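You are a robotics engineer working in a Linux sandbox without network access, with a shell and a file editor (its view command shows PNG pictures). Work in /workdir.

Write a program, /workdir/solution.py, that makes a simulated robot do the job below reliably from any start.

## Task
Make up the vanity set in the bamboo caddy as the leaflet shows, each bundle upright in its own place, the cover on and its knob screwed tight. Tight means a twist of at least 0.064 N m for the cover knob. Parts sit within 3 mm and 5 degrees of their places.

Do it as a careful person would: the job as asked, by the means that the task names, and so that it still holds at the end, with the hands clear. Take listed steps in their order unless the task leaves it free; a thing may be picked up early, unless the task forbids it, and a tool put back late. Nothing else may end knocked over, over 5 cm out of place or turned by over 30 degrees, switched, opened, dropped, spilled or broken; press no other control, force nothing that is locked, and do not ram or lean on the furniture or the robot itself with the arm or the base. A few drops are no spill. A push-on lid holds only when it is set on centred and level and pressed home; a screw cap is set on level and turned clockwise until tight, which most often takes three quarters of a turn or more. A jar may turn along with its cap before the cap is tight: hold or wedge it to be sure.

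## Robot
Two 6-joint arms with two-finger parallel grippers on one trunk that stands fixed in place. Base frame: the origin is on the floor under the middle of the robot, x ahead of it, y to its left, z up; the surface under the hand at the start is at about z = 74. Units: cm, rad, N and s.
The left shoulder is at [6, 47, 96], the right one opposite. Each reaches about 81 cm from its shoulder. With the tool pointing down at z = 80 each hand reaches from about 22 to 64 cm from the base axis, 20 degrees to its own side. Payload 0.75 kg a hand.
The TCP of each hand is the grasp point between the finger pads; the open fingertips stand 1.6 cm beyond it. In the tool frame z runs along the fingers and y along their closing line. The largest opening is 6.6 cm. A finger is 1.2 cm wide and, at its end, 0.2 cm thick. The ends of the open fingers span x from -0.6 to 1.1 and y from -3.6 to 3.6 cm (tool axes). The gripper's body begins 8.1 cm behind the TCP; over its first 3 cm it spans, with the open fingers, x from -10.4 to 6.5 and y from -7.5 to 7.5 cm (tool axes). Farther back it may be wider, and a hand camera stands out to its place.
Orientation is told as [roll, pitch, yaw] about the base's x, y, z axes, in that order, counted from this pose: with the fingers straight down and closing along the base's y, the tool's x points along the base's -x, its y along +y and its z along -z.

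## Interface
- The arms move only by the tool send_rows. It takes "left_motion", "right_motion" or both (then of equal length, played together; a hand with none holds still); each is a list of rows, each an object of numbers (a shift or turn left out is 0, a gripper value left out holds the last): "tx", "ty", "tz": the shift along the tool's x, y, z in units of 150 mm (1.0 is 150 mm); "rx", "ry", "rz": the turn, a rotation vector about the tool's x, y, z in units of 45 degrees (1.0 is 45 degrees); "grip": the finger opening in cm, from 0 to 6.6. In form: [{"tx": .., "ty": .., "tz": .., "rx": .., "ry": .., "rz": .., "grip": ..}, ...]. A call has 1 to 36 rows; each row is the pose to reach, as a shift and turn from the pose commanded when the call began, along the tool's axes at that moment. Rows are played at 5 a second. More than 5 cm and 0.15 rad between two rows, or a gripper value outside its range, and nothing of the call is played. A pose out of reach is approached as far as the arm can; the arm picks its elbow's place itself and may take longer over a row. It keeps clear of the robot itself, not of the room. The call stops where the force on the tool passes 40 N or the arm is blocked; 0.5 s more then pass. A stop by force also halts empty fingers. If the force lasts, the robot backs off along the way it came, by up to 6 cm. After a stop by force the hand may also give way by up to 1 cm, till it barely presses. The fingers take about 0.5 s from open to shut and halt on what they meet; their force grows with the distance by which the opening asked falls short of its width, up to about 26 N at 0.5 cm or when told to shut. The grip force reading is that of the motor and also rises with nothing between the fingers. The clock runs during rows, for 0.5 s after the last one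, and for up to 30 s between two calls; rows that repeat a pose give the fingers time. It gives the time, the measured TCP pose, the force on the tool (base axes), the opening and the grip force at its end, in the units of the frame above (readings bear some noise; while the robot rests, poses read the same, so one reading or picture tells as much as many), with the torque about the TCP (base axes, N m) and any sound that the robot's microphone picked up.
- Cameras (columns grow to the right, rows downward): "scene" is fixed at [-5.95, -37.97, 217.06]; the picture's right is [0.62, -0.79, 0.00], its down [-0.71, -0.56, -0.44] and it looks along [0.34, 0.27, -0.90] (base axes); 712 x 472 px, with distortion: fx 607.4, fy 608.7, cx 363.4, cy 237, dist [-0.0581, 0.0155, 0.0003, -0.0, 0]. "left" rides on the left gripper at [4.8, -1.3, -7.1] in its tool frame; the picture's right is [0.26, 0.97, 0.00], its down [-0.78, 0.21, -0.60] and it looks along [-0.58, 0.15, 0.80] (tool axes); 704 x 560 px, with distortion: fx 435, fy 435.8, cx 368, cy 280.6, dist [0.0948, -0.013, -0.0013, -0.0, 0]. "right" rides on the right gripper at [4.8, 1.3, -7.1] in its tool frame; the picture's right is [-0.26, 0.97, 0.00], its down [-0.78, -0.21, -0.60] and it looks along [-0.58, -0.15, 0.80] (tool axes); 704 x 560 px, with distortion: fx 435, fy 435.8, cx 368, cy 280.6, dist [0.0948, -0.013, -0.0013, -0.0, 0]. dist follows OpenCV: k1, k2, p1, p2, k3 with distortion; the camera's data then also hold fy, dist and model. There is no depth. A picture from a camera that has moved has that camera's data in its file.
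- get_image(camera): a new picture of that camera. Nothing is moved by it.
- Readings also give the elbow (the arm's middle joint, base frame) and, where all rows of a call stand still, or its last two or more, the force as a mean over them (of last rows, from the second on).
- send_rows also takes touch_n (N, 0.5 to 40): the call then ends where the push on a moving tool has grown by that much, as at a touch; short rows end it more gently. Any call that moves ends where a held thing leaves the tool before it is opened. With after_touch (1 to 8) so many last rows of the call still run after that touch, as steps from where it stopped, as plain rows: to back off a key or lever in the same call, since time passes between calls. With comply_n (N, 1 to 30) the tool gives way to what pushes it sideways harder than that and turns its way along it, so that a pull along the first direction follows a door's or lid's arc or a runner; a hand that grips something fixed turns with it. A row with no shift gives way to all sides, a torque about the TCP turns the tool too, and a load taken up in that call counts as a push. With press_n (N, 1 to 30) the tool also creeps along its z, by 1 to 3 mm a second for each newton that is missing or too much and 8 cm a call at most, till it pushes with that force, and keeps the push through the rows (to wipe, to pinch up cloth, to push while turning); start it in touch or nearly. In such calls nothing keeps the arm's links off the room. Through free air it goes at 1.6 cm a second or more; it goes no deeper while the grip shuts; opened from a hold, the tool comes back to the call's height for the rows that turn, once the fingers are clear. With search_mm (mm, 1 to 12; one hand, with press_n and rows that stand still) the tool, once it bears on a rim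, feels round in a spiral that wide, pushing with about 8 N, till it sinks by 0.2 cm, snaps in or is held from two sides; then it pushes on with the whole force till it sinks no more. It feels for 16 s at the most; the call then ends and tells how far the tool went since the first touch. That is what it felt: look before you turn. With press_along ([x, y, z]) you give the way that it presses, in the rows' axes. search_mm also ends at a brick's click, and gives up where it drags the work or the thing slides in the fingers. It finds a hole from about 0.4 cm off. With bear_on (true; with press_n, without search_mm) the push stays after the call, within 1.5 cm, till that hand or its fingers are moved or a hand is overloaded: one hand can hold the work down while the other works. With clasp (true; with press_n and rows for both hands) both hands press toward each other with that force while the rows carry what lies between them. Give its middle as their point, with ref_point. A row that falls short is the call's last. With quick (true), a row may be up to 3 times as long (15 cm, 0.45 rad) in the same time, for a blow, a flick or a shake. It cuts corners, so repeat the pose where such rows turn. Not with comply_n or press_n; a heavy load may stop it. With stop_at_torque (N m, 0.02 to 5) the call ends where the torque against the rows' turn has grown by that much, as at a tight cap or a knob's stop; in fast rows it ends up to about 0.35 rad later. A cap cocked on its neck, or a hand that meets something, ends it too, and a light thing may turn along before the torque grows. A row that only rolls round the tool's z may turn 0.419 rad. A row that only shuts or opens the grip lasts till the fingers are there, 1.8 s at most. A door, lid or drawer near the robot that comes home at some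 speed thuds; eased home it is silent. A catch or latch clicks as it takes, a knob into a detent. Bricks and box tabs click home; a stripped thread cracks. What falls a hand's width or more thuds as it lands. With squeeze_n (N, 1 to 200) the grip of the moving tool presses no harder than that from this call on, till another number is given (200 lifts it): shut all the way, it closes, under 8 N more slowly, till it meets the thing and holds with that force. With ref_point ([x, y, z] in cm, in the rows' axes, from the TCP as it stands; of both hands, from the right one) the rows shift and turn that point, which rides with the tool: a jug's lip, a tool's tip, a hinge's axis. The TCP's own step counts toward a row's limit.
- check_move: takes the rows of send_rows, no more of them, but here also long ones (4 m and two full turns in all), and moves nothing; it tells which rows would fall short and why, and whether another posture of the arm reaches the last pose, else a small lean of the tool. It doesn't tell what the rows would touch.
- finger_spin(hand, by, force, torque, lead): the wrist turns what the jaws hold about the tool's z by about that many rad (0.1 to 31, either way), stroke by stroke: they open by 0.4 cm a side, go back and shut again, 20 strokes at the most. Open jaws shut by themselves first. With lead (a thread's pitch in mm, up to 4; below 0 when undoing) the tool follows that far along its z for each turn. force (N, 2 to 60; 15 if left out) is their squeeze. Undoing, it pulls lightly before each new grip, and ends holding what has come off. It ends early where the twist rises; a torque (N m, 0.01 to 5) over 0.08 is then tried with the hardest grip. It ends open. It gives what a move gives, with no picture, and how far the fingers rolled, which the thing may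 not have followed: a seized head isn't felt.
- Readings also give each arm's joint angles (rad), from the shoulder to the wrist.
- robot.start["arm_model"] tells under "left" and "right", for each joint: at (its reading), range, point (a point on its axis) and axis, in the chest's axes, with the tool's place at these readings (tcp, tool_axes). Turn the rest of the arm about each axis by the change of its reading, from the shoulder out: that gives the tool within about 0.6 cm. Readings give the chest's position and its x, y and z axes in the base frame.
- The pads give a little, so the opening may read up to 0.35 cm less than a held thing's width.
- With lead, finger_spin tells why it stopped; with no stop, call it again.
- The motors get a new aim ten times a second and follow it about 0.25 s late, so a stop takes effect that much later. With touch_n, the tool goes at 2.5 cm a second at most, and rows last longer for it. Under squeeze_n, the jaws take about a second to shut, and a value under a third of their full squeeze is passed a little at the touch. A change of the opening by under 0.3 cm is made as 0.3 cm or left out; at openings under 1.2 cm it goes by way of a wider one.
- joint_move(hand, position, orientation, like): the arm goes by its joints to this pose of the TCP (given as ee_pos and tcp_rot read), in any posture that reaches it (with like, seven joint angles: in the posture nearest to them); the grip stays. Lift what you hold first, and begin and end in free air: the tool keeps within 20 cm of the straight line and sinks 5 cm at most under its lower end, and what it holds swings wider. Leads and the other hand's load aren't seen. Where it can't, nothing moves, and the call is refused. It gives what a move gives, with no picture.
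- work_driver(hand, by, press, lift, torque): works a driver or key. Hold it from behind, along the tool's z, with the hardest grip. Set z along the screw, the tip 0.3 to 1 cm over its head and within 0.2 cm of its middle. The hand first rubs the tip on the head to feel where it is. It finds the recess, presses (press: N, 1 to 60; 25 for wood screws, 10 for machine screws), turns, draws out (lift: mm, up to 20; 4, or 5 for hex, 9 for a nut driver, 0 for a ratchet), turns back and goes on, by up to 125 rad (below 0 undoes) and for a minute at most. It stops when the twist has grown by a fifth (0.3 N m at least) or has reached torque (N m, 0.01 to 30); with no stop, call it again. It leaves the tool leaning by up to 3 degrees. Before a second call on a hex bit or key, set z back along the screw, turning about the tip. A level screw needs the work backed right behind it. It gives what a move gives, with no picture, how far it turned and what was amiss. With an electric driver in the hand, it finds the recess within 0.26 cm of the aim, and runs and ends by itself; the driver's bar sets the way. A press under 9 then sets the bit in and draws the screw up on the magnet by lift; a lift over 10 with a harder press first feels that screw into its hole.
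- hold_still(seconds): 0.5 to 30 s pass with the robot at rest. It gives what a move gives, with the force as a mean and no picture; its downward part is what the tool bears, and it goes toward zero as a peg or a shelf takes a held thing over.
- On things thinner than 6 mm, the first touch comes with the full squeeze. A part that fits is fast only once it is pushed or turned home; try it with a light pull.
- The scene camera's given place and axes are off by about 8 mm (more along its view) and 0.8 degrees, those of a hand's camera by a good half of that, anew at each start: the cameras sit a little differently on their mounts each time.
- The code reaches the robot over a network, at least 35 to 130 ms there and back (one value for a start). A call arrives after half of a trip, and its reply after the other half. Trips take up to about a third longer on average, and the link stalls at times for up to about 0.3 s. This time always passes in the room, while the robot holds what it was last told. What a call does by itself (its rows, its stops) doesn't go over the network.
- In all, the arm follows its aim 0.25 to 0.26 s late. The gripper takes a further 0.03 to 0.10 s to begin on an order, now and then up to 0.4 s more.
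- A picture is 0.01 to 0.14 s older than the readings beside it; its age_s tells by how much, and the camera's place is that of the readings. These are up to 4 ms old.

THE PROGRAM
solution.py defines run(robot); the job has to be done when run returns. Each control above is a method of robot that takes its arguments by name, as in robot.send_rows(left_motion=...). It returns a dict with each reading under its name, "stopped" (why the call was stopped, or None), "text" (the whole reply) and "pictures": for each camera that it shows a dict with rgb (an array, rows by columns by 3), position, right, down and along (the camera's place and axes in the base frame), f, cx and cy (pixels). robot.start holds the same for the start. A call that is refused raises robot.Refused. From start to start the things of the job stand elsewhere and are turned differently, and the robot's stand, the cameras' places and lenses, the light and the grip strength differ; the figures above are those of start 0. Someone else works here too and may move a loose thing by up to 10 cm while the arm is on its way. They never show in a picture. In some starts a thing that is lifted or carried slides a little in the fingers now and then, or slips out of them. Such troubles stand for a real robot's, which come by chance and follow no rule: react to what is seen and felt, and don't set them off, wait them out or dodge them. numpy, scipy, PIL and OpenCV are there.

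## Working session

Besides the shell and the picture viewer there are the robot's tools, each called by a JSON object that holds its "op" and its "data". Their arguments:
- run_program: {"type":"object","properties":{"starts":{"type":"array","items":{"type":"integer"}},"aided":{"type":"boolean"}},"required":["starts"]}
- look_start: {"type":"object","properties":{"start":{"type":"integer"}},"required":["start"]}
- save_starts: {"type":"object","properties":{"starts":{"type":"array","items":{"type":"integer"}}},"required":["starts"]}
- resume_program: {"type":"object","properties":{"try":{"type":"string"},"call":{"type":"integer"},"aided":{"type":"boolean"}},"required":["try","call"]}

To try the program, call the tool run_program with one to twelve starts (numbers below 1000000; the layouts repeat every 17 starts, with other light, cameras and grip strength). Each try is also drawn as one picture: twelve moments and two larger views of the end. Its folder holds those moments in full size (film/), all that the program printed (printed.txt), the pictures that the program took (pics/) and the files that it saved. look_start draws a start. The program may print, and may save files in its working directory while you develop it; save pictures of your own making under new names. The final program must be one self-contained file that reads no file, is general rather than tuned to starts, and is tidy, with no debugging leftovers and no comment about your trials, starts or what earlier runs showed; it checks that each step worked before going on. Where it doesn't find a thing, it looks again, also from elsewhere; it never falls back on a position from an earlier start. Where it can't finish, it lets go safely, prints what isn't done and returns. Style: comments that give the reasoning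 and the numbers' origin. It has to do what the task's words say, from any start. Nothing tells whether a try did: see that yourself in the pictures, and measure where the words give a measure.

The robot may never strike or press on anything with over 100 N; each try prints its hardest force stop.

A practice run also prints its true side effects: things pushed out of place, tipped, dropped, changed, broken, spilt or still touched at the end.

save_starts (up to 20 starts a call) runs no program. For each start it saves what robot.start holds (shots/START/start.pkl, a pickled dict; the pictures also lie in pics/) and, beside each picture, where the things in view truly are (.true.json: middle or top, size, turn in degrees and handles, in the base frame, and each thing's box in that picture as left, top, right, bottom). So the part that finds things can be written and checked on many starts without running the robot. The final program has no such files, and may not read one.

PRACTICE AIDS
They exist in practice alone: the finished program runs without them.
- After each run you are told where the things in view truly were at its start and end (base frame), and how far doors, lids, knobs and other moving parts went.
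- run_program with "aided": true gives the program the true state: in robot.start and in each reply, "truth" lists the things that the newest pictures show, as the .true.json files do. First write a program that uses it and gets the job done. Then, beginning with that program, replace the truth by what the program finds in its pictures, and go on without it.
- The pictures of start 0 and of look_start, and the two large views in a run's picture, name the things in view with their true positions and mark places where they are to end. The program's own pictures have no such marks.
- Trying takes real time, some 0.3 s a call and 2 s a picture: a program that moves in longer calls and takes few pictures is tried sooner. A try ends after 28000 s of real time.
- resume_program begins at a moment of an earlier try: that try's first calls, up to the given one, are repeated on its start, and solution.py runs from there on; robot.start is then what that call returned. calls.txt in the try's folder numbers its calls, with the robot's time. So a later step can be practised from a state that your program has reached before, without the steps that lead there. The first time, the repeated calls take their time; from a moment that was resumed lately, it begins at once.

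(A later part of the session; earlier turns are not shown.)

```bash
cd /workdir && cat src/55_cell.py src/60_survey.py
```

```text
# ---------------------------------------------------------------------------
# What the robot knows of the table, and how it looks at it.
# ---------------------------------------------------------------------------

class Thing:
    """A loose part: its pose (None while it is not found) and how sure that is."""

    def __init__(self, name, kind, shape, half, x, foot):
        self.name, self.kind, self.shape = name, kind, shape
        self.half, self.is_round = np.array(half), kind in ("bundle", "knob")
        self.goal = pose((x, 0, foot + half[2]))
        self.place, self.last = None, None
        self.holder, self.held, self.grasp = None, None, None
        self.bearer = self.cap = None  # once they are screwed together: the knob's cover, and the cover's knob
        self.grasps = grasps_of(self)

    def now(self):
        return self.holder.tool @ self.held if self.holder else self.place

    def lose(self):
        if self.now() is not None:
            self.last = self.now()
        if self.holder:
            self.holder.load = None
        self.place = self.holder = None

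    def block(self):
        return self.now(), self.half, self.is_round

    def skin(self):
        """Points on the outline of its block, at most about a cm apart."""
        if self.is_round:
            ring = np.array([(np.cos(a), np.sin(a)) for a in np.arange(12) * np.pi / 6])
        else:
            xs, ys = (np.linspace(-1, 1, int(2 * h) + 2) for h in self.half[:2])
            ring = np.array([(x, y) for x in xs for y in ys if max(abs(x), abs(y)) == 1])
        return np.array([(x, y, z) for x, y in ring for z in np.linspace(-1, 1, 4)]) * self.half


class View:
    """A picture, its camera's pose, and the covariance of that pose's twist in the caddy's frame.

    Both are refined by the board if more than the share needed of its edges shows.
    """

    def __init__(self, cell, picture, camera, spread, needed, arm=None):
        self.picture, self.camera, self.spread, self.arm = picture, camera, spread, arm
        self.hands = [(hand_shape(a.gap), a.tool) for a in cell.arms]
        self.hands += [(LIMB, frame) for a in cell.arms if not arm for frame in a.model.frames(a.q)[1:3]]
        self.board = Fit(picture, camera, BOARD, np.eye(4), cell.scenery(BOARD) + self.hands, spread, cell.rng)
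        self.on_board = self.board.count > 40 and self.board.support > needed
        if self.on_board:
            self.camera = inverse(self.board.sight()[0])
            self.spread = np.linalg.inv(self.board.information + self.board.stiffness)
        if arm:
            self.gap, self.q = arm.gap, arm.q
            self.hands[cell.arms.index(arm)] = hand_shape(arm.gap), self.camera @ inverse(arm.model.mount)


class Sighting:
    """The twist by which a thing is off its expected place, from one view after the other.

    blurs holds for each view the covariance that its camera's own doubt adds to that twist.
    """

    def __init__(self, thing, place, prior, views, blurs, scenery, rng):
        self.twist, self.studs, spread = np.zeros(6), [], prior
        for view in views:
            others, here, blur = scenery + view.hands, nudge(place, self.twist), blurs[view]
            information, pull, trust = np.zeros((6, 6)), np.zeros(6), 1.0
            if thing.kind == "cover":
                stud = (Fit(view.picture, view.camera, thing.cap, here, others, spread + blur, rng) if thing.cap
                        else StudFit(view.picture, view.camera, here, others, spread + blur))
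                self.studs.append(stud.support)
                if stud.support > 0.3:
                    information, pull = stud.information, stud.pull
                trust = 0.02  # its edges lie in bands 3 mm wide, and it is chance which side of them shows
            doubt = np.linalg.inv(np.linalg.inv(spread + blur) + information)
            shift = doubt @ pull
            fit = Fit(view.picture, view.camera, thing.shape, nudge(here, shift), others, doubt, rng)
            if fit.count > 15 and fit.support > 0.28:
                information = information + trust * fit.information
                pull = pull + trust * (fit.pull + fit.information @ shift)
            blend = np.linalg.inv(np.eye(6) + information @ blur)
            spread = np.linalg.inv(np.linalg.inv(spread) + blend @ information)
            self.twist = self.twist + spread @ blend @ pull
        slop = spread_of([0.1 if thing.kind == "cover" else 0.02] * 3, [0.004] * 3)
        self.fits = [Fit(view.picture, view.camera, thing.shape, nudge(place, self.twist), scenery + view.hands,
                         blurs[view] + slop, None) for view in views]
        count = sum(fit.count for fit in self.fits)
        self.support = sum(fit.support * fit.count for fit in self.fits) / max(count, 30)
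        if self.studs:  # the cover's faint edges are met by chance twice as often
            self.support = max(*self.studs, self.support / 2) + 0.02
        self.agreed = all(fit.support > 0.42 for fit in self.fits if fit.count > 25)
        self.merit = (sum(fit.merit for fit in self.fits) * (0.3 if self.studs else 1) + 30 * sum(self.studs)
                      - self.twist @ np.linalg.solve(prior, self.twist) / 2)


class Cell:
    """The two arms, the board and the parts."""

    def __init__(self, robot):
        self.robot, self.rng = robot, np.random.default_rng(0)
        self.arms = [Arm(robot, "left"), Arm(robot, "right")]
        divider = Shape([box((-0.17, 0.17), (-2.14, 2.14), (-3.3, 3.3), "walnut")], 0.15, creased=False)
        self.dividers = [Thing(name, "divider", divider, (0.2, 2.15, 3.3), x, CADDY_FLOOR)
                         for name, x in zip(("left divider", "right divider"), SLOTS)]
        # The leaflet shows the bundles in this order from the left, each in the middle of its third.
        self.bundles = [Thing(name, "bundle", shape, (1.85, 1.85, half), x, CADDY_FLOOR) for name, shape, half, x in (
            ("pink bundle", swab_shape("pink", "pink sticks", "pink tips"), 3.75, -5),
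            ("pad stack", pad_shape(), 3.45, 0),
            ("black bundle", swab_shape("black", "sticks", "black"), 3.75, 5))]
        self.cover = Thing("cover", "cover", cover_shape(), (8.1, 2.9, 2.9), 0, CADDY_SHOULDER)
        self.knob = Thing("knob", "knob", knob_shape(), (1.4, 1.4, 1.3), 0, CADDY_SHOULDER + 5.85)
        self.things = self.dividers + self.bundles + [self.cover, self.knob]
        self.base = self.scene_camera = self.leaflet = self.lookout = None
        self.surveyed = self.inspected = self.tight = False

    def other(self, arm):
        return self.arms[arm is self.arms[0]]

    @property
    def covered(self):
        return self.cover.place is not None and in_caddy(self.cover.place)

    def besides(self, *things):
        """The other parts whose poses are known; a knob that is screwed on goes with its cover."""
        return [t for t in self.things if t not in things and (t.bearer or t) not in things and t.now() is not None]

    def scenery(self, but=None):
        """[(shape, pose)] of all that is known, but for the board or one thing."""
        return ([(shape, np.eye(4)) for shape in (TABLE, BOARD) if shape is not but]
                + [(LEAFLET, self.leaflet)] * (self.leaflet is not None)
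                + [(t.shape, t.now()) for t in self.besides(but)])

    def picture(self, camera):
        return Picture(self.robot.get_image(camera=camera)["pictures"][camera])

    def look(self, arm):
        """Take a picture with a hand camera; the board in it refines the arm's calibration."""
        # Once the search is narrow, fewer edges will do: the caddy has play in its blocks, so not all agree.
        needed = 0.45 if len(arm.model.board_sights) < 6 else 0.28
        view = View(self, self.picture(arm.side), *arm.model.camera(arm.q), needed, arm)
        if view.on_board:
            arm.model.board_sights.append((arm.q, *view.board.sight()))
            arm.model.solve()
        return view

    def looks(self, arm):
        """The views of the lookout, if one is posted, and of an arm."""
        return [self.look(a) for a in (self.lookout, arm) if a]

    def fit(self, thing, views, spread, needed=0.32):
        """Fit a thing in some views and, if it is there, move it to where it is. Gives the sighting, or None.

        Over 0.4 of a part's edges mostly show; by chance 0.2 do on other things, and 0.1 on bare ground.
        """
        own = [view for view in views if thing.holder and view.arm is thing.holder]
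        place = own[0].camera @ inverse(thing.holder.model.mount) @ thing.held if own else thing.now()
        back = adjoint(inverse(place))
        blurs = {view: back @ (view.spread + sum(v.spread for v in own)) @ back.T * (view not in own) for view in views}
        sightings = [Sighting(thing, place, spread, order, blurs, self.scenery(thing), rng)
                     for order, rng in [(views, None)] + [(views[i:] + views[:i], self.rng) for i in range(len(views))]]
        # A search can be lured to a neighbour's stronger edges, so it has to explain more than staying does.
        sightings[0].merit += 2
        best = max(sightings, key=lambda sighting: sighting.merit)
        if best.support < needed:
            return None
        if thing.holder:
            thing.held = nudge(thing.held, best.twist)
        else:
            thing.place = nudge(thing.place, best.twist)
        return best

    # -- keeping clear ------------------------------------------------------

    def blocks(self, *but, mat=True):
        blocks = FIXED_BLOCKS + [(self.base @ TRUNK_BLOCK[0], *TRUNK_BLOCK[1:])] + [MAT_BLOCK] * mat
        blocks += [t.block() for t in self.besides(*but) if not t.holder]
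        if any(t.now() is None for t in self.things):
            blocks.append(ANYWHERE)
        if self.leaflet is None:
            blocks.append(BACK_OF_TABLE)
        else:
            blocks.append((self.leaflet @ pose((0, 0, -3)), LEAFLET_HALF + (0.5, 1, 3.3), False))
        return Blocks(blocks)

    def room(self, arm, path, blocks, gap=None, alone=False):
        """For each posture, the least gap (cm) of the fingers, and that of the arm's bulk."""
        gap = arm.gap if gap is None else gap
        centres, radii = arm_balls(arm, path, gap)
        fingers = blocks.distance(carry(arm.model.tool(path), finger_points(round(gap, 1)))).min(-1)
        # The robot guards its trunk by its own readings, so it has to be clear by those as well.
        hand = np.vstack([hand_balls(gap, arm.sign), [(0, side * (gap / 2 + 0.5), 0, 1.3) for side in SIDES]])
        told = carry(arm.shoulder @ chain(path)[..., -1, :, :], hand[:, :3])
        bulk = np.minimum(blocks.distance(centres, radii).min(-1), Blocks([TRUNK_BLOCK]).distance(told, hand[:, 3]).min(-1))
        if alone:
            return fingers, bulk
        other = self.other(arm)
        others, other_radii = arm_balls(other, other.q, OPEN)
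        apart = (length(centres[..., None, :] - others) - radii[:, None] - other_radii).min((-1, -2))
        # The fingers stand 6 cm out from the balls, on either hand.
        return fingers, np.minimum(bulk, apart - 9)

    def first_clear(self, arm, paths, margin, load, held, **options):
        """The first of some joint paths that keeps a margin (cm), or None. Its ends are as clear as they are."""
        blocks = self.blocks(load)
        for path in paths:
            room, tools = np.minimum(*self.room(arm, path, blocks, **options)), arm.model.tool(path)
            if load:
                room = np.minimum(room, blocks.distance(carry(tools @ held, load.skin())).min(-1))
            wanted = np.minimum(*[room[i] - 0.3 + 0.3 * length((tools - tools[i])[:, :3, 3]) for i in (0, -1)])
            if (room > np.minimum(wanted, margin)).all():
                return path
        return None

    def route(self, arm, end):
        """A clear joint path to a posture, or None. The arm trails and, unless it is slow, cuts corners by 2 cm."""
        load, path = (arm.load, arm.load and arm.load.held), None
        if arm.load and by_stud(arm.load.grasp):
            path = self.first_clear(arm, glides(arm, arm.tool, arm.model.tool(end)), 0.6, *load)
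        return self.first_clear(arm, arches(arm.q, end), 2.2, *load) if path is None else path

    def travel(self, arm, q, grip=None):
        if arm is self.lookout:
            self.lookout = None
        path = self.route(arm, q)
        if path is None:
            raise Trouble(f"no clear way for the {arm.side} arm")
        arm.follow(path, 3.6 if not arm.load else 1.8 if by_stud(arm.load.grasp) else 2.8, grip)

    def park(self, arm):
        if not arm.parked:
            self.travel(arm, arm.park)
        if arm.adrift:
            arm.anchor()


# ---------------------------------------------------------------------------
# Looking around.
# ---------------------------------------------------------------------------

def overview(cell):
    """A view of the scene camera, with both arms out of its way; the board tells where that camera is."""
    for arm in cell.arms:
        cell.park(arm)
    view = View(cell, cell.picture("scene"), cell.scene_camera, spread_of([0.5, 0.5, 1], [0.012] * 3), 0.35)
    if not view.on_board or (cell.surveyed and length(view.board.twist[:2]) > 0.6):
        cell.surveyed = False
        raise Trouble("the board is not where it was")
    return view


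def viewpoints(cell, arm, target, distance):
    """Random postures from which an arm's camera sees a point from at least a distance, and their merits."""
    count, mount = 1500, arm.model.mount
    leans = turn(np.c_[cell.rng.uniform(-1.1, 1.1, (count, 2)), np.zeros(count)])
    axes = leans @ hinge(Z, cell.rng.uniform(-np.pi, np.pi, count))[:, :3, :3] @ FINGERS_DOWN
    # The fingers hide the picture's lower third, so the target is put above its middle.
    sight = axes @ mount[:3, :3] @ unit((0, -0.25, 1))
    far = distance * cell.rng.uniform(1, 1.4, (count, 1))
    q = arm.model.angles(pose(target - far * sight - axes @ mount[:3, 3], axes))
    good = within_range(q) & (np.abs(q[:, 3]) < 1.6) & (np.abs(q[:, 5]) < 2.4) & (q[:, 2] > 0.75) & (sight[:, 2] < -0.55)
    return q[good], -0.15 * length(q[good] - arm.q) - far[good, 0] / distance


def go_to_best(cell, arm, q, merit, grip=None):
    """Travel to the best of some postures that is well clear of everything. Tells whether there is one."""
    roomy = np.minimum(*cell.room(arm, q, cell.blocks())) > 3.5
    for choice in q[roomy][np.argsort(-merit[roomy])[:40]]:
        if cell.route(arm, choice) is not None:
            cell.travel(arm, choice, grip)
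            return True
    return False


def look_at(cell, arm, target, distance, earlier, grip=None):
    """Look at a point from about a distance, in a posture unlike those of earlier views. Gives one view or none."""
    q, merit = viewpoints(cell, arm, target, distance)
    merit += np.min([length((q - view.q) * (1, 1, 1, 0.7, 1, 0.4)) for view in earlier if view.arm is arm]
                    + [np.ones(len(q))], 0)
    return [cell.look(arm)] if go_to_best(cell, arm, q, merit, grip) else []


def post_lookout(cell, thing, end):
    """Bring the free hand's camera to where it sees a held part from the side, all the way down to its end.

    The holding hand's own camera cannot tell a part that has slid from one that has swung.
    """
    holder, arm = thing.holder, cell.other(thing.holder)
    target = (thing.now()[:3, 3] + end[:3, 3]) / 2
    q, merit = viewpoints(cell, arm, target, 26)
    eyes = (arm.model.tool(q) @ arm.model.mount)[:, :3, 3]
    sights = unit(target - eyes)
    merit += 1.5 * length(np.cross(sights, unit(target - (holder.tool @ holder.model.mount)[:3, 3]))) + sights[:, 2]
    merit += np.minimum(np.abs(sights @ holder.tool[:3, 1]), 0.5)  # a swing in the grip shows along its axis
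    points = thing.skin()[::5]
    for i in np.argsort(-merit)[:80]:
        for place in (thing.now(), end):
            rays = carry(place, points) - eyes[i]
            screens = cell.scenery(thing)[2:] + [(hand_shape(holder.gap), place @ inverse(thing.held))]
            merit[i] += np.mean(trace(screens, eyes[i], unit(rays))[0] > length(rays))
    cell.lookout = arm if go_to_best(cell, arm, q, merit, OPEN) else None


def seat_camera(cell, views):
    """Find the fingers' outlines, which tell where the camera sits on the hand.

    One view can take a finger's ridge for its outline, so each view's answer is tried in all.
    """
    model = views[0].arm.model

    def fits(mount, spread):
        return [Fit(view.picture, view.camera, finger_shape(view.gap), view.camera @ inverse(mount),
                    cell.scenery(), spread, cell.rng) for view in views]

    wide = 2 * adjoint(model.mount) @ model.PRIOR[18:, 18:] @ adjoint(model.mount).T
    guesses = [inverse(fit.sight()[0]) for fit in fits(model.mount, wide)]
    best = max((fits(guess, wide / 400) for guess in guesses), key=lambda tried: sum(fit.support for fit in tried))
    model.finger_sights = [fit.sight() for fit in best if fit.count > 40 and fit.support > 0.5]
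    model.solve()


def sweep(cell, arm):
    """Views of an arm's half of the table, from unlike postures and with several finger gaps."""
    views = []
    for x, y, distance, gap in ((0, 2, 36, OPEN), (14, 4, 34, OPEN), (24, -8, 30, 4.0), (4, -10, 28, OPEN),
                                (22, 14, 30, 3.0), (2, 12, 28, OPEN), (0, 0, 24, OPEN)):
        views += look_at(cell, arm, np.array([arm.sign * x, y, 2]), distance, views, gap)
    cell.park(arm)
    return views
```

```bash
cd /workdir && cat src/62_seek.py src/70_plan.py
```

```text
def rests_of(thing):
    """The ways in which a part rests on level ground, as poses over the point under its middle."""
    upright, lying = pose((0, 0, thing.half[2])), hinge(Y, np.pi / 2, (0, 0, thing.half[0] - 0.03))
    return {"divider": [lying], "bundle": [upright, lying], "cover": [upright],
            "knob": [upright, lying, hinge(Y, np.pi, (0, 0, thing.half[2]))]}[thing.kind]


def match(cell, thing, views, reach, grain):
    """Move a thing to where its edges fit best in several views at once, and tell how well (0 to 1).

    reach limits the shift and turn along the caddy's axes; grain is the pictures' blur in cm.
    """
    start, sights = thing.place, []
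    for view in sorted(views, key=lambda view: length(view.camera[:3, 3] - start[:3, 3])):
        pixels = grain * view.picture.focal[0] / length(view.camera[:3, 3] - start[:3, 3])
        blur = 2 ** int(np.clip(round(np.log2(pixels)), 0, 3))
        edges = Edges(view.picture, view.camera, thing.shape, start, cell.scenery(thing) + view.hands, min(blur, 3), 90)
        if len(edges) >= 10 and len(sights) < 6:
            sights.append((view, edges, blur))

    def places(rows):
        turns = rows[..., 3:] - thing.is_round * (rows[..., 3:] @ start[:3, 2:3]) * start[:3, 2]
        return pose(start[:3, 3] + rows[..., :3], turn(turns) @ start[:3, :3])

    def score(rows):
        tried = places(rows)
        return sum(len(edges) * edges.scores(view.picture, inverse(view.camera) @ tried, blur)
                   for view, edges, blur in sights) / (sum(len(edges) for _, edges, _ in sights) + 20)

    if not sights:
        return 0.0
    row, merit = climb(score, -np.array(reach), reach, 600, cell.rng, 120)
    thing.place = places(row)
    return merit


def levelled(thing, homes):
    """The resting pose that is nearest to a thing's pose: in one of its homes, or else on level ground."""
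    place, options = thing.place, []
    for home in homes:
        if length(place[:3, 3] - home[:3, 3]) < 1:
            return pose((*place[:2, 3], home[2, 3]), home[:3, :3])
    for rest in rests_of(thing):
        # The part's own direction that points up; a round part may have rolled.
        up = unit(place[2, :3] * (1, 1, 0)) if thing.is_round and abs(rest[2, 2]) < 0.5 else rest[2, :3]
        for sign in SIDES if thing.kind in ("bundle", "divider") else (1,):
            axes = swing(sign * place[:3, :3] @ up, UP) @ place[:3, :3]
            options.append((sign * place[2, :3] @ up, pose((*place[:2, 3], level_at(place[:3, 3]) + rest[2, 3]), axes)))
    return max(options, key=lambda option: option[0])[1]


def side_up(cell, cover, views):
    """The cover is as high as it is wide, so only its stud tells whether it has fallen on its side."""
    def merit(place):
        fits = [StudFit(view.picture, view.camera, place, cell.scenery(cover) + view.hands,
                        spread_of([0.15] * 3, [0.01] * 3)).support for view in views if view.arm]
        return sum(fits) / (np.count_nonzero(fits) + 1) + 0.1 * place[2, 2]

    return max(cover.place @ hinge(X, (0, np.pi / 2, -np.pi / 2)), key=merit)


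def locate(cell, thing, views, middle=(0, 1), reach=(42, 27)):
    """Search views for a thing, first by its colours and then by its edges. Tells whether it is found."""
    low, high = np.subtract(middle, reach), np.add(middle, reach)
    scenery = cell.scenery(thing)
    hull = Hull(thing, [Cues(view, scenery, thing.shape) for view in views], (*low, TABLE_TOP + 0.2), (*high, 8.5))
    guesses = []
    for rest in rests_of(thing):
        spots = [np.full(2, np.inf)]

        def score(rows):
            fresh = (length(rows[:, None, :2] - spots) > 3.5).all(1) & ((level_at(rows) > 0) == inside)
            return hull.score(level_poses(rows, level_at(rows)) @ rest) * fresh

        # The shade in the caddy passes for dark parts, so it gets one guess only.
        for inside in (False, False, False, True):
            row, merit = climb(score, (*low, 0), (*high, 2 * np.pi), 12000, cell.rng)
            spots.append(row[:2])
            guesses += [level_poses(row, level_at(row)) @ rest] * bool(merit > 0.1)
    homes = HOLDER_PLACES + [divider.goal for divider in cell.dividers] if thing.kind == "divider" else [thing.goal]
    taken = [t.place[:3, 3] for t in cell.things if t.place is not None and t is not thing and t.kind == thing.kind]
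    # A part's edges score 0.3 to 0.6 where it is, and under 0.25 on other things.
    best, found = 0.0, None
    for number, thing.place in enumerate(guesses + homes):
        if number < len(guesses):
            match(cell, thing, views, (2, 2, 0, 0, 0, 0.4), 0.3)
        match(cell, thing, views, (0.4, 0.4, 0.4, 0.12, 0.12, 0.1), 0.15)
        merit = match(cell, thing, views, (0.15, 0.15, 0.15, 0.04, 0.04, 0.04), 0.05)
        if merit > best and hull.score(thing.place) > 0.1 and all(length(thing.place[:3, 3] - t) > 1 for t in taken):
            best, found = merit, thing.place
    if best < 0.27:
        thing.last, found = found, None  # worth a closer look
    thing.place = found
    if found is not None:
        # It rests level, unless it fits clearly better leaning on something.
        thing.place = levelled(thing, homes)
        match(cell, thing, views, (0.5, 0.5, 0, 0, 0, 0.1), 0.15)
        if match(cell, thing, views, (0.15, 0.15, 0, 0, 0, 0.04), 0.05) < best * (0.8 if thing is cell.cover else 0.9):
            thing.place = found
        if thing is cell.cover and not in_caddy(thing.place):
            thing.place = side_up(cell, thing, views)
    return found is not None


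def survey(cell):
    """Find the board and the leaflet, calibrate the arms while they look over the table, and find the parts."""
    for arm in cell.arms:
        if arm.model:  # the arm may have hidden the board the last time
            arm.park[[0, 5]] = arm.sign * cell.rng.uniform(-0.4, 0.3)
        arm.follow(np.linspace(arm.q, arm.park, 40))
    picture = cell.picture("scene")
    cell.base = inverse(find_board(picture, [screen for arm in cell.arms for screen in arm.screens(arm.q)], cell.rng))
    cell.scene_camera, cell.leaflet = cell.base @ picture.told_pose, None
    for arm in cell.arms:
        arm.model = Calibration(cell.base @ arm.shoulder, arm.mount())
    for thing in cell.things:
        thing.lose()
    views = [overview(cell)]
    cell.scene_camera = views[0].camera
    cell.leaflet = find_leaflet(views[0], cell.rng)
    for arm in cell.arms:
        own = sweep(cell, arm)
        if sum(view.on_board for view in own) < 4:
            raise Trouble(f"the {arm.side} camera does not make out the board")
        seat_camera(cell, own)
        views += own
    for view in views[1:]:
        if cell.leaflet is None:
            cell.leaflet = find_leaflet(view, cell.rng)
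    for thing in cell.dividers + cell.bundles + [cell.knob, cell.cover]:
        locate(cell, thing, views)
    cell.surveyed = True


def seek(cell, thing):
    """Find a part again: first around where it last was, then all over the table."""
    if thing.last is not None:
        spot = np.array([*thing.last[:2, 3], 2])
        arm = min(cell.arms, key=lambda arm: length(arm.model.shoulder[:3, 3] - spot))
        views = [overview(cell)]
        for distance in (34, 30, 28, 26):
            views += look_at(cell, arm, spot, distance, views, OPEN)
        if locate(cell, thing, views, spot[:2], (16, 16)):
            return
    if not locate(cell, thing, [overview(cell)] + [view for arm in cell.arms for view in sweep(cell, arm)]):
        raise Trouble(f"the {thing.name} is not found")


def inspect(cell):
    """Measure from both sides where the bundles stand in the caddy; they show through the cover, if faintly."""
    views, unseen = [], cell.bundles
    for _ in range(3):
        for arm in sorted(cell.arms, key=lambda arm: arm is cell.lookout or arm.parked):
            cell.park(cell.other(arm))
            for view in look_at(cell, arm, np.array([2 * arm.sign, 0, 6]), 21, views, OPEN):
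                # The caddy has 0.8 mm of play on the board, and it is the places in the caddy that count.
                caddy = Fit(view.picture, view.camera, CADDY, np.eye(4), cell.scenery() + view.hands,
                            resting_spread(np.eye(4), 0.06, 0.008, 0.01, 0.001), None)
                view.camera = inverse(caddy.sight()[0])
                views.append(view)
        unseen = [b for b in unseen if not (views and cell.fit(b, views[-2:], resting_spread(b.place, 0.2)))]
        if not unseen:
            break
    if not cell.covered:
        for bundle in unseen:
            bundle.lose()
    cell.inspected = True


# ---------------------------------------------------------------------------
# Choosing an arm and a grasp that serve both where a part is and where it goes.
# ---------------------------------------------------------------------------

# tool is its pose in the part's frame, and pad the point of the tool that bears on the part.
Grasp = namedtuple("Grasp", "tool pad width opening cost")
Move = namedtuple("Move", "arm grasp start end final cost")
STOP_COST = 2.0  # of setting a part down on the way: as much as two grasps that lean by 45 degrees
HOVER = 7.5      # cm before a grasp, from where the camera sees the whole part


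def grasps_of(thing):
    """Grasps by the part's upper end, its +z. The fingers close along its y; the hand may lean about that line."""
    top, leans = thing.half[2], [0, 10, 20, 30, 38, 45, 52, 60]
    # Each hold: the height on the part, the point of the tool, leans, width, opening, cost.
    holds = {
        "divider": [(top - 1.8, PAD, leans, 4.3, 5.8, 0), (top - 1.2, PAD, leans, 4.3, 5.8, 0.4),
                    (top - 1.8, CORNER, [38, 45, 52, 60, 75, 90], 4.3, 5.6, 1.5)],
        "bundle": [(top - 2.0, PAD, leans, 3.7, 5.6, 0), (top - 1.2, PAD, leans, 3.7, 5.6, 0.5),
                   (top - 1.0, TIP, [45, 52, 56, 60, 64], 3.7, 5.2, 2.0),
                   (0, PAD, [75, 90], 3.7, 5.6, 0.3), (0, TIP, [60, 75, 90], 3.7, 5.2, 1.0)],
        "cover": [(top - 2.0, PAD, leans, 5.8, OPEN, 0), (top - 1.2, PAD, leans, 5.8, OPEN, 0.5)],
        "knob": [(0.4, PAD, leans, 2.75, 4.6, 0), (0.4, TIP, range(0, 181, 15), 2.75, 4.6, 0.6)],
    }[thing.kind]
    spins = [0] * len(holds)
    if thing.kind == "cover":
        # Its walls fix the hand's heading. Its stud does not, so by that it is reached farther out.
        spins += list(np.arange(12) * np.pi / 12)
        holds += [(top + 0.68, TIP, [20, 35, 50], STUD_WIDTH, 3.0, 1.0)] * 12
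    grasps = [Grasp(hinge(Z, spin) @ hinge(Y, np.radians(lean), (0, 0, height)) @ pose(axes=FINGERS_DOWN)
                    @ hinge(Z, roll) @ pose(-pad), pad, *rest)
              for spin, (height, pad, leans, *rest) in zip(spins, holds) for lean in leans for roll in (0, np.pi)]
    itself, balls = Blocks([(pose((0, 0, 50)), thing.half, thing.is_round)]), hand_balls(3, 0)
    return [g for g in grasps if itself.distance(carry(raised(g.tool, 50), balls[:, :3]), balls[:, 3]).min() > 0.3]


def by_stud(grasp):
    return grasp.width == STUD_WIDTH


def spins_of(thing):
    """The turns about its own axis that leave a part as it is."""
    return hinge(Z, np.arange(0, 2 * np.pi, np.pi / 12 if thing.is_round else np.pi))


def relabels_of(thing):
    """All turns that leave a part as it is; bundles and dividers are alike at both ends."""
    spins = spins_of(thing)
    return np.vstack([spins, hinge(Y, np.pi) @ spins]) if thing.kind in ("bundle", "divider") else spins


def ramp(value, free, costly):
    """0 up to free, 1 at costly, and growing by the square."""
    return np.maximum((value - free) / (costly - free), 0) ** 2


def cramp(q):
    """What speaks against postures: near its ends and its singular poses the arm aims badly."""
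    return np.where(within_range(q), 0, np.inf) + (
        ramp(q[..., 2], 1.1, 0.72) + ramp(q[..., 4], 0.6, 0.33)
        + ramp(np.abs(q[..., 3]), 1.2, 2.0) + ramp(np.abs(q[..., 5]), 2.2, 2.9))


def strain(arm, tools, rise):
    """What speaks against tool poses and those rise cm above them; infinite out of reach."""
    lean, slant = np.arccos(np.clip(-tools[..., 2, 2], -1, 1)), np.abs(tools[..., 2, 1])
    cost, fair = np.full(lean.shape, np.inf), (lean < 1.15) & (slant < 0.55)
    tools = tools[fair]
    cost[fair] = (ramp(lean[fair], 0, 0.8) + ramp(slant[fair], 0, 0.3)
                  + ramp((tools @ arm.model.mount)[..., 2, 2], -0.5, 0.1)  # the camera should see the board
                  + sum(cramp(arm.model.angles(raised(tools, height))) for height in (0, rise)) / 2)
    return cost


def crowding(cell, arm, tool, grasp, blocks, rise):
    """What speaks against the hand's way in and out; infinite where it would touch."""
    ways = ((grasp.opening, [tool @ pose((0, 0, -back)) for back in (0, 1.5, 3, 5, HOVER)]),
            (grasp.width, [raised(tool, height) for height in (0, rise / 2, rise)]))
    fingers = bulk = np.inf
    for gap, tools in ways:
        path = arm.model.angles(np.array(tools))
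        if not within_range(path, 0.15).all():
            return np.inf
        fingers, bulk = np.minimum((fingers, bulk), np.min(cell.room(arm, path, blocks, gap, alone=True), 1))
    return np.inf if fingers < 0.15 or bulk < 0.7 else ramp(fingers, 0.9, 0.3) + ramp(bulk, 2.5, 1.0)


def rise_at(thing, place):
    """How far a part goes straight up or down there: in the caddy it must clear what stands in it."""
    if not in_caddy(place):
        return 3.0
    return {"divider": 4.8, "bundle": 8.5, "cover": 6.3, "knob": 2.5}[thing.kind]


def in_caddy(place):
    return abs(place[0, 3]) < 8 and abs(place[1, 3]) < 3


class Site:
    """A place of a part under its labels, with what each arm and grasp cost there.

    Crowding is slow to work out, so it is added only where a plan relies on it.
    """

    def __init__(self, cell, thing, places, grasps, blocks):
        self.cell, self.places, self.grasps, self.blocks = cell, places, grasps, blocks
        self.rise = rise_at(thing, places[0])
        tools = places[:, None] @ np.array([grasp.tool for grasp in grasps])
        self.costs = np.stack([strain(arm, tools, self.rise) for arm in cell.arms], 1)
        self.exact = np.isinf(self.costs)

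    def firm(self, arm, grasp):
        """Make the least cost of an arm and a grasp exact; gives the part's pose for it."""
        costs, exact = self.costs[:, arm, grasp], self.exact[:, arm, grasp]
        while not exact[label := costs.argmin()]:
            tool = self.places[label] @ self.grasps[grasp].tool
            costs[label] += crowding(self.cell, self.cell.arms[arm], tool, self.grasps[grasp], self.blocks, self.rise)
            exact[label] = True
        return self.places[label]


def free_spots(cell, thing):
    """Poses in which a part can be set down on the way: on the mat, or a divider in a holder."""
    others = [t.place[:3, 3] for t in cell.things if t is not thing and t.place is not None]
    if thing.kind == "divider":
        return [home for home in HOLDER_PLACES if all(length(home[:3, 3] - other) > 2 for other in others)]
    blocks, spots = cell.blocks(thing, mat=False), []
    for rest in rests_of(thing)[:2]:
        yaws = [0] if thing.is_round and rest[2, 2] > 0.5 else np.arange(0, 2 * np.pi, np.pi / 6)
        for row in product(range(-24, 25, 6), (-10, -7.5, -3, 2, 7.5, 11), yaws[:12 if thing.kind == "knob" else 6]):
            place = level_poses(np.array(row), 0) @ rest
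            rim = carry(place, thing.skin()) * (1, 1, 0) + (0, 0, 0.8)
            if (np.abs(rim[:, :2] - BOARD_MIDDLE) < BOARD_HALF - 1).all() and blocks.distance(rim).min() > 1.6:
                spots.append(place)
    return spots


def stud_risk(cell, thing, move):
    """What speaks against carrying the cover by its stud. A small slide ends that hold: the way should be short and low."""
    start, end = (raised(place, height) @ move.grasp.tool
                  for place, height in ((move.start, 0 if thing.holder else 3), (move.end, 2.5)))
    path = cell.first_clear(move.arm, glides(move.arm, start, end), 0.7, thing, inverse(move.grasp.tool),
                            gap=STUD_WIDTH, alone=True)
    return 4 * STOP_COST if path is None else 0.05 * strides(path).sum()


def cheapest(first, stops, tolls, goal, grasp_costs, count):
    """The cheapest chain of so many stops: its cost, and [(arm, grasp, where to)] with -1 for the goal."""
    carrying, trail = first + grasp_costs, []
    for _ in range(count):
        arriving = (carrying + stops).reshape(len(stops), -1)
        leaving = (arriving.min(1) + tolls)[:, None, None] + stops
        trail.append((arriving.argmin(1), leaving.argmin(0).ravel()))
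        carrying = leaving.min(0) + grasp_costs
    total = carrying + goal
    legs = [(total.argmin(), -1)]
    for arrivals, origins in reversed(trail):
        stop = origins[legs[0][0]]
        legs.insert(0, (arrivals[stop], stop))
    return total.min(), [(*divmod(choice, len(grasp_costs)), stop) for choice, stop in legs]


def plan(cell, thing, without=None, away=None, clearance=18):
    """The first move of the cheapest way to a part's goal, from where it lies or as it is held; or None.

    without is another part to leave out of account. With away, the way leads
    over a spot that is clearance cm from that point.
    """
    grasps, blocks, labels = thing.grasps, cell.blocks(thing, without), relabels_of(thing)
    if thing.holder:
        grasps = [thing.grasp._replace(tool=inverse(thing.held))] + grasps
    grasp_costs = np.array([grasp.cost for grasp in grasps])
    goal = Site(cell, thing, thing.goal @ spins_of(thing), grasps, blocks)
    goal.costs[..., [by_stud(grasp) for grasp in grasps]] = np.inf  # too loose a hold to press with
    start = Site(cell, thing, thing.now() @ labels, grasps, blocks)
    if thing.holder:
        start.costs[:], start.exact[:] = np.inf, True
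        start.costs[0, cell.arms.index(thing.holder), 0] = 0
    best, stops, least, tolls, fined = None, [], None, None, set()
    for count in range(away is not None, 3):
        if best and best.cost < count * STOP_COST + 0.5:
            break
        if count and not stops:
            stops = [Site(cell, thing, spot @ labels, grasps, blocks) for spot in free_spots(cell, thing)
                     if away is None or length(spot[:3, 3] - away) >= clearance]
            if not stops:
                break
            least = np.array([stop.costs.min(0) for stop in stops])
            # Short ways are better, and a lying part may roll.
            tolls = np.array([STOP_COST + 0.01 * length(stop.places[0, :3, 3] - thing.now()[:3, 3])
                              + 0.5 * (stop.places[0, 2, 2] < 0.5) for stop in stops])
        while True:
            cost, legs = cheapest(start.costs.min(0), least, tolls, goal.costs.min(0), grasp_costs, count)
            if cost >= (best.cost if best else np.inf):
                break
            sites = [start] + [stops[stop] for *_, stop in legs[:-1]] + [goal]
            before = sum(site.exact.sum() for site in sites)
            ends = [[site.firm(arm, grasp) for site in sites[i:i + 2]] for i, (arm, grasp, _) in enumerate(legs)]
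            arm, grasp, _ = legs[0]
            move = Move(cell.arms[arm], grasps[grasp], *ends[0], count == 0, cost)
            if sum(site.exact.sum() for site in sites) == before:
                if legs[0] in fined or not by_stud(move.grasp):
                    best = move
                    break
                fined.add(legs[0])
                sites[1].costs[:, arm, grasp] += stud_risk(cell, thing, move)
            for *_, stop in legs[:-1]:
                least[stop] = stops[stop].costs.min(0)
    return best
```

```bash
cd /workdir && cat src/80_skills.py src/90_job.py; cat dev/hooks.py
```

```text
# ---------------------------------------------------------------------------
# Taking a part, carrying it and setting it down.
# ---------------------------------------------------------------------------

SQUEEZE = {"divider": 14, "bundle": 10, "cover": 16, "knob": 10}  # N


def held_spread(thing, slack):
    """The doubt about a held part: it can slide over the pads and swing about the line between them."""
    axes = adjoint(inverse(thing.held) @ pose(thing.grasp.pad))
    return axes @ spread_of(0.2 * slack, 0.06, 0.2 * slack, 0.03, 0.08 * slack, 0.03) @ axes.T


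def holds(arm, grasp):
    """Whether the fingers stand as far apart as the part is wide; their pads give by up to 0.35 cm."""
    return max(grasp.width - 0.5, 0.15) < arm.gap < grasp.width + 0.4


def feel(thing):
    if not holds(thing.holder, thing.grasp):
        raise Trouble(f"the {thing.name} has slipped out")


def watch(cell, thing, slack=0.4):
    """See how the held part sits in the hand. Unless the views agree, it may have slid: look again, and wider."""
    for slack in (slack, 2.5, 4):
        feel(thing)
        sighting = cell.fit(thing, cell.looks(thing.holder), held_spread(thing, slack))
        if sighting and sighting.agreed:
            return
    if not sighting:
        raise Trouble(f"the {thing.name} is not seen in the hand")


def reach_for(cell, thing, arm, grasp):
    """Bring the open fingers around a part, making sure twice on the way that it is still there."""
    def hand(back):
        return thing.place @ grasp.tool @ pose((0, 0, -back))

    cell.park(cell.other(arm))
    cell.travel(arm, arm.model.angles(hand(HOVER)), grasp.opening)
    slotted = thing.kind == "divider" and thing.place[2, 2] > 0.99
    needed = 0.32 if thing is cell.cover else 0.2  # half of an outline can be lost against the dark beyond the table
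    for back, slide in ((4.5, 0.25), (3.3, 0.12)):
        if not cell.fit(thing, [cell.look(arm)], resting_spread(thing.place, 0.02 if slotted else slide), needed):
            thing.lose()
            raise Trouble(f"the {thing.name} is not where it was")
        arm.line(hand(back), 1.2)
    arm.aim(hand(3.3), grasp.pad, (grasp.opening - grasp.width) / 5)
    arm.line(hand(0), 0.9)
    if not arm.aim(hand(0), grasp.pad, 0.15) and length(carry(arm.tool, grasp.pad) - carry(hand(0), grasp.pad)) > 0.6:
        thing.lose()
        raise Trouble(f"the fingers do not get around the {thing.name}")


def clasp(thing, arm, grasp):
    """Shut the fingers, which centre the part between them."""
    held = inverse(arm.tool) @ thing.place
    held[1, 3] -= carry(held @ grasp.tool, grasp.pad)[1]
    arm.grip(0, SQUEEZE[thing.kind])
    if not holds(arm, grasp):
        thing.lose()
        raise Trouble(f"the fingers missed the {thing.name}")
    thing.held, thing.grasp, thing.holder, arm.load = held, grasp, arm, thing


def release(thing, end):
    """Open the fingers; the part should come to rest as high and as level as its end."""
    arm = thing.holder
    thing.place, thing.holder, arm.load = pose((*thing.now()[:2, 3], end[2, 3]), end[:3, :3]), None, None
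    arm.grip(thing.grasp.opening)


def seen_at_rest(cell, thing, arm):
    return cell.fit(thing, cell.looks(arm), resting_spread(thing.place, 0.2, rise=0.08, tilt=0.02))


def take(cell, thing, move):
    arm, grasp = move.arm, move.grasp
    thing.place = move.start
    reach_for(cell, thing, arm, grasp)
    if grasp.pad is CORNER:
        # A divider that lies flat is so low that the fingertips have to slide on the ground.
        arm.line(raised(arm.tool, -0.3), 0.2, free=False)
        arm.press(2)
    clasp(thing, arm, grasp)
    arm.line(raised(arm.tool, rise_at(thing, thing.place)), 1.0)
    feel(thing)


def bring(cell, thing, end, height):
    """Carry the held part to a height over its end, and see there how it sits in the hand."""
    cell.travel(thing.holder, thing.holder.model.angles(raised(end, height) @ inverse(thing.held)))
    feel(thing)
    if not cell.lookout:
        post_lookout(cell, thing, end)
    watch(cell, thing, 1)


def line_up(thing, place, within):
    """Bring the held part's foot over its place. Tells whether it came within so many cm."""
    return thing.holder.aim(place @ inverse(thing.held), carry(thing.held, (0, 0, -thing.half[2])), within)


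def steer(thing, place, step):
    thing.holder.line(place @ inverse(thing.held), step, free=False)


def lower(cell, thing, place, step, slack=0.35):
    """Lower the held part to a pose, and see that it got there."""
    steer(thing, place, step)
    watch(cell, thing)
    if thing.now()[2, 3] > place[2, 3] + slack:
        raise Jam(f"the {thing.name} does not go down")


def set_down(cell, thing, end):
    bring(cell, thing, end, 2.5)
    if thing.kind == "divider":
        line_up(thing, raised(end, 1.6), 0.08)
        lower(cell, thing, raised(end, 0.6), 0.4)
    else:
        line_up(thing, raised(end, 0.7), 0.5)
    lower(cell, thing, raised(end, -0.1), 0.4, 0.7)
    release(thing, end)


def feed(thing, place, slack=0.2, force=3, sways=((0, 0), (0.2, 0.2), (0.35, 0.35))):
    """Lower the held part a little into a close fit. Where it catches, press and sway it in figures of eight.

    A leaning hand that is only told to go deeper pushes along its own axis, which wedges the part.
    """
    steer(thing, place, 0.4)
    for sway in (*sways, None):
        x, y, z = place[:3, 3] - thing.now()[:3, 3]
        if -z < slack:
            return
        if sway is None:
            raise Jam(f"the {thing.name} catches")
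        angles = np.linspace(0, 2 * np.pi, 13 if any(sway) else 2)
        thing.holder.press(force, [(x + sway[0] * np.sin(a), y + sway[1] * np.sin(2 * a), 0) for a in angles])


def insert_divider(cell, thing, goal):
    """The slots leave 0.5 mm a side, so one corner goes into its slot first and guides the other."""
    over = CADDY_RIM - CADDY_FLOOR
    bring(cell, thing, goal, over + 1.5)
    corner = np.array([goal[0, 3], -2.15, CADDY_RIM])

    def leaning(angle, y, z):
        return hinge(X, angle, corner + (0, y, z)) @ pose(-corner) @ raised(goal, over)

    line_up(thing, leaning(0.2, 0.15, 0.6), 0.15)
    watch(cell, thing)
    line_up(thing, leaning(0.2, 0.15, 0.3), 0.08)
    feed(thing, leaning(0.2, 0.05, -0.3))
    # At this lean the high corner meets the rim when the low one is 0.85 cm deep.
    feed(thing, leaning(0.2, -0.1, -0.8))
    # It passes the far wall only while the divider bears on the near one.
    steer(thing, leaning(0.12, -0.3, -0.6), 0.8)
    feed(thing, leaning(0.08, -0.25, -0.95), 0.3)
    feed(thing, leaning(0.02, -0.1, -1.5), 0.4)
    watch(cell, thing)
    feed(thing, raised(goal, 0.9), 0.4)
    feed(thing, raised(goal, -0.15), 0.25)
    watch(cell, thing)
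    if thing.now()[2, 3] > goal[2, 3] + 0.3:
        raise Jam(f"the {thing.name} sticks in its slots")
    thing.holder.relax()
    release(thing, goal)


def insert_bundle(cell, thing, goal):
    """Its third of the caddy leaves 4 mm a side: it is lined up over the dividers, the rim and the floor."""
    arm = thing.holder
    bring(cell, thing, goal, 8.0)
    line_up(thing, raised(goal, 7.2), 0.15)
    lower(cell, thing, raised(goal, 4.2), 1.0, 0.7)
    line_up(thing, raised(goal, 4.0), 0.12)
    # It shifts by up to 3 mm as the hand opens, so it is set down until it stands well. Half of a shift recurs.
    aim = goal
    for tries_left in range(6, -1, -1):
        lower(cell, thing, raised(aim, 0.5), 0.8, 0.7)
        # Dragged over the floor it would swing in the grip, so the last aim is a hair above it.
        if not any(line_up(thing, raised(aim, 0.1), within) for within in (0.06, 0.1)):
            steer(thing, aim, 0.4)
        release(thing, goal)
        if not (tries_left and seen_at_rest(cell, thing, arm)):
            return
        miss = (thing.place - goal)[:3, 3] * (1, 1, 0)
        if length(miss) < 0.12:
            return
        aim = shifted(goal, np.clip((aim - goal)[:3, 3] - miss / 2, -0.18, 0.18))
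        clasp(thing, arm, thing.grasp)


def seat_cover(cell, thing, goal):
    """The cover fits the caddy's lip closely. Pressed lightly and swayed, it finds its way down the lip's bevel."""
    bring(cell, thing, goal, 6.3)
    line_up(thing, raised(goal, 5.6), 0.15)
    lower(cell, thing, raised(goal, 1.7), 0.8, 0.7)
    line_up(thing, raised(goal, 1.4), 0.1)
    # The caddy tips easily across its length, so the cover sways less that way.
    for height in (0.3, -0.1):
        feed(thing, raised(goal, height), 0.3, 5, ((0, 0), (0.4, 0.15), (0.7, 0.3), (1.0, 0.4)))
    watch(cell, thing)
    if thing.now()[2, 3] > goal[2, 3] + 0.3:
        raise Jam("the cover stays on the caddy's lip")
    thing.holder.relax()
    release(thing, goal)


def start_knob(cell, thing, goal):
    """Set the knob on the stud, where its thread begins."""
    bring(cell, thing, goal, THREAD + 1.6)
    line_up(thing, raised(goal, THREAD + 0.8), 0.07)
    watch(cell, thing)
    line_up(thing, raised(goal, THREAD + 0.7), 0.07)
    steer(thing, raised(goal, THREAD - 0.3), 0.3)
    thing.holder.press(3)
    watch(cell, thing)
    if not on_stud(thing, thing.now()):
        raise Jam("the knob does not go on the stud")
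    thing.holder.relax()
    release(thing, raised(goal, THREAD))


def on_stud(knob, place):
    off = place[:3, 3] - knob.goal[:3, 3]
    return length(off[:2]) < 0.4 and abs(off[2] - THREAD / 2) < THREAD / 2 + 0.22 and place[2, 2] > 0.98


def put(cell, thing, move):
    """Set the held part down at the move's end and see where it rests. After three jams it is left lifted clear."""
    skills = {"divider": insert_divider, "bundle": insert_bundle, "cover": seat_cover, "knob": start_knob}
    arm = thing.holder
    for tries_left in (2, 1, 0):
        try:
            (skills[thing.kind] if move.final else set_down)(cell, thing, move.end)
            break
        except Trouble as trouble:
            if not (thing.holder and holds(arm, thing.grasp)):
                raise
            lift = move.end[2, 3] + rise_at(thing, move.end) - thing.now()[2, 3]
            arm.line(raised(arm.tool, max(lift, 1)), 0.8)
            if not (tries_left and isinstance(trouble, Jam)):
                raise
            print(trouble)
    arm.line(arm.tool @ pose((0, 0, -HOVER)), 1.0)
    if not seen_at_rest(cell, thing, arm):
        thing.lose()


# ---------------------------------------------------------------------------
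# Screwing the knob on. It lies too far out for the hand to stand upright over
# it, so the leaning hand swings around it, lets go and swings back.
# ---------------------------------------------------------------------------

TIGHT = 0.07  # N m; a tenth over what is asked, and the stop comes later than told


def best_stroke(cell):
    """The arm, the grasp and the two headings between which the hand swings best around the knob."""
    knob, options = cell.knob, []
    headings, blocks = np.radians(np.arange(-180, 360, 10)), cell.blocks(knob)
    for arm, grasp in product(cell.arms, [g for g in knob.grasps if not g.cost and g.tool[2, 2] < -0.7]):
        path = arm.model.angles(hinge(Z, headings, knob.goal[:3, 3]) @ grasp.tool)
        good = (cramp(path) < 0.8) & (cell.room(arm, path, blocks, grasp.opening, alone=True)[1] > 1.5)
        first = 0
        for i in range(1, len(path)):
            if not (good[i - 1] and good[i]) or np.abs(path[i] - path[i - 1]).max() > 0.5:
                first = i
            elif i - first <= 15:
                merit = headings[i] - headings[first] - 2 * np.arccos(-grasp.tool[2, 2]) - cramp(path[first:i + 1]).mean()
                options.append((merit, arm, grasp, headings[first], headings[i]))
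    if not options:
        raise Trouble("no arm can turn the knob")
    return max(options, key=lambda option: option[0])[1:]


def screw_knob(cell):
    """Run the knob down to its last half turn. If it is there already, turn it tight."""
    knob, cover = cell.knob, cell.cover
    arm, grasp, low, high = best_stroke(cell)

    def hand(heading):
        return hinge(Z, heading, knob.place[:3, 3]) @ grasp.tool

    def heading():
        return high - 1 + turn_of(arm.tool[:3, :3] @ hand(high - 1)[:3, :3].T)[2]

    def swing_to(end, step, **options):
        arm.follow(arm.model.angles(hand(np.linspace(heading(), end, 30))), step, **options)

    def stroke(angle, squeeze, **options):
        """Swing back, grip, turn clockwise by an angle and let go. Tells whether the torque stopped it."""
        swing_to(high, 4.4)
        if not any(arm.aim(hand(high), within=within) for within in (0.15, 0.3)):
            raise Trouble("the fingers do not get around the knob")
        arm.grip(0, squeeze)
        if not holds(arm, grasp):
            knob.lose()
            raise Trouble("the fingers missed the knob")
        try:
            swing_to(high - angle, 4.0, free=False, **options)
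        except Trouble as trouble:
            if "torque" not in str(trouble):
                raise
        stopped = bool(arm.reply["stopped"])
        knob.place[2, 3] = max(knob.goal[2, 3], knob.place[2, 3] - PITCH * (high - heading()) / (2 * np.pi))
        if not stopped:
            arm.relax()
        arm.grip(grasp.width + 0.85)
        return stopped

    knob.place = hinge(Z, high, knob.place[:3, 3])
    reach_for(cell, knob, arm, grasp)
    knob.place[:2, 3] = (knob.place[:2, 3] + knob.goal[:2, 3]) / 2
    cell.inspected = firm = False
    # The pads carry 0.009 N m for each N of squeeze: at 7 N they slip before it is tight, at 18 N well after.
    if knob.bearer:
        # Two stops tell that it is tight. The joints' friction can feign one, so those that come early count half.
        turned = stops = 0
        while stops < 2 and turned < 5 * np.pi:
            stopped = stroke(high - low, 18, stop_at_torque=TIGHT)
            turned += high - heading()
            stops += stopped * (1 if turned > 2.3 else 0.5)
        firm = stops >= 2
    else:
        way = 2 * np.pi * (min(THREAD, knob.place[2, 3] - knob.goal[2, 3]) / PITCH - 0.5)
        for done in np.arange(0, way - 0.3, high - low):
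            stroke(min(high - low, way - done), 7)
    arm.line(arm.tool @ pose((0, 0, -HOVER)), 1.0)
    if not cell.fit(knob, cell.looks(arm), resting_spread(knob.place, 0.08, rise=0.3)):
        knob.lose()
    if knob.place is None or knob.place[2, 3] > knob.goal[2, 3] + 0.2:
        raise Trouble("the knob has not gone down its thread")
    cell.tight, knob.bearer, knob.held = firm, cover, pose((knob.place[2, 3] - cover.goal[2, 3]) * UP)
    cover.cap, cover.grasps = knob_shape(knob.held[2, 3]), [g for g in cover.grasps if not by_stud(g)]


# ---------------------------------------------------------------------------
# The job.
# ---------------------------------------------------------------------------

ANY_SPOT = {"away": np.zeros(3), "clearance": 0}


def in_place(cell, thing):
    """Whether a part is done. The limits keep the measuring error within the 3 mm and 5 degrees allowed."""
    if thing.place is None or thing.holder:
        return False
    if thing is cell.knob:
        return cell.tight
    # Dividers and cover are held by their fit. The bundles stand free, and get less leeway while they can be reached.
    limit = 0.3 if thing.kind != "bundle" else 0.23 if cell.covered else 0.17
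    off = thing.place[:3, 3] - thing.goal[:3, 3]
    return length(off[:2]) < limit and abs(off[2]) < 0.3 and abs(thing.place[2, 2]) > np.cos(0.06)


def next_move(cell, thing):
    """The part to move next, its move and the detour asked of it: the part that is due, or one in its way."""
    detour = {}
    if cell.covered and thing not in (cell.cover, cell.knob):
        thing, detour = cell.cover, ANY_SPOT
    move = plan(cell, thing, **detour)
    if not detour and (move is None or move.cost > 5 * STOP_COST):
        for other in cell.besides(thing):
            if length(other.place[:3, 3] - thing.place[:3, 3]) > 20 or in_place(cell, other) or other.bearer:
                continue
            freed = plan(cell, thing, without=other)
            if freed and (move is None or freed.cost + 2 * STOP_COST < move.cost):
                aside = plan(cell, other, away=thing.place[:3, 3])
                if aside:
                    return other, aside, {"away": thing.place[:3, 3]}
    if move is None:
        thing.lose()
        raise Trouble(f"no arm can move the {thing.name} as needed")
    return thing, move, detour


def undone(cell):
    """The parts that are not in place, in the leaflet's order."""
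    return [thing for thing in cell.things if not in_place(cell, thing)]


def shift_part(cell, thing):
    """Take a part, or one that is in its way, and put it in its place or at a stop on the way there."""
    thing, move, detour = next_move(cell, thing)
    cell.inspected &= thing in (cell.cover, cell.knob) and not cell.tight
    take(cell, thing, move)
    # It may sit in the hand otherwise than planned, so where it goes is chosen anew.
    move = plan(cell, thing, **detour)
    if move is None:
        raise Trouble(f"the {thing.name} cannot be set down as it is held")
    put(cell, thing, move)


def advance(cell):
    """Do the next step, as it follows from what is known of the table."""
    knob, cover = cell.knob, cell.cover
    if knob.bearer and cover.place is not None:
        knob.place = cover.place @ knob.held
    due, lost = (undone(cell) + [knob])[0], [thing for thing in cell.things if thing.place is None]
    if not cell.surveyed:
        survey(cell)
    elif lost:
        seek(cell, lost[0])
    elif not knob.bearer and on_stud(knob, knob.place):
        screw_knob(cell)
    elif due in (cover, knob) and not cell.inspected:
        inspect(cell)  # a jolt can shift the bundles, even while the knob is screwed on
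    elif due is knob and knob.bearer:
        screw_knob(cell)
    else:
        shift_part(cell, due)


def free_hand(cell, arm):
    """Set down what a hand still holds, on a free spot or else where it is, and draw the hand back."""
    thing = arm.load
    if thing:
        with suppress(Trouble):
            feel(thing)
            move = plan(cell, thing, **ANY_SPOT)
            if move:
                return put(cell, thing, move)
    if arm.load:
        with suppress(Trouble):  # the touch ends it
            feel(thing)
            drop = carry(thing.now(), thing.skin())[:, 2].min() - TABLE_TOP
            arm.line(raised(arm.tool, -drop), 0.5, free=False, touch_n=6)
        thing.lose()
    if arm.model and arm.tool[2, 3] < 14:
        with suppress(Trouble):
            arm.grip(min(arm.gap + 1.5, OPEN))
            arm.line(arm.tool @ pose((0, 0, -HOVER)), 1.0)


def recover(cell):
    cell.inspected = False
    for arm in cell.arms:
        free_hand(cell, arm)


def run(robot):
    cell, troubles = Cell(robot), []
    # The job takes 13 to 20 steps. It is given up when the same trouble keeps coming back.
    for _ in range(70):
        try:
            advance(cell)
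        except Trouble as trouble:
            print(trouble)
            troubles.append(str(trouble))
            recover(cell)
        if (cell.inspected and not undone(cell)) or any(troubles.count(trouble) > 5 for trouble in troubles):
            break
    for arm in sorted(cell.arms, key=lambda arm: arm is not cell.lookout):
        with suppress(Trouble):
            cell.park(arm)
    names = ", ".join(thing.name for thing in undone(cell))
    print(f"Not done: {names}." if names else "The vanity set is made up.")
import glob
def source(hooked=True):
    s=''.join(open(f).read() for f in sorted(glob.glob('/workdir/src/*.py')))
    for a,b in [("        self.support, self.count, self.merit = good.mean()","        self.good, self.found = good, edges; self.support, self.count, self.merit = good.mean()"),
                ("        best = max(sightings, key","        self.all_fits = sightings; best = self.last_fit = max(sightings, key"),
                ("\n    thing.place = found\n","\n    thing.place, thing.merit = found, best\n")]*hooked:
        assert s.count(a)==1,a
        s=s.replace(a,b)
    return s
```

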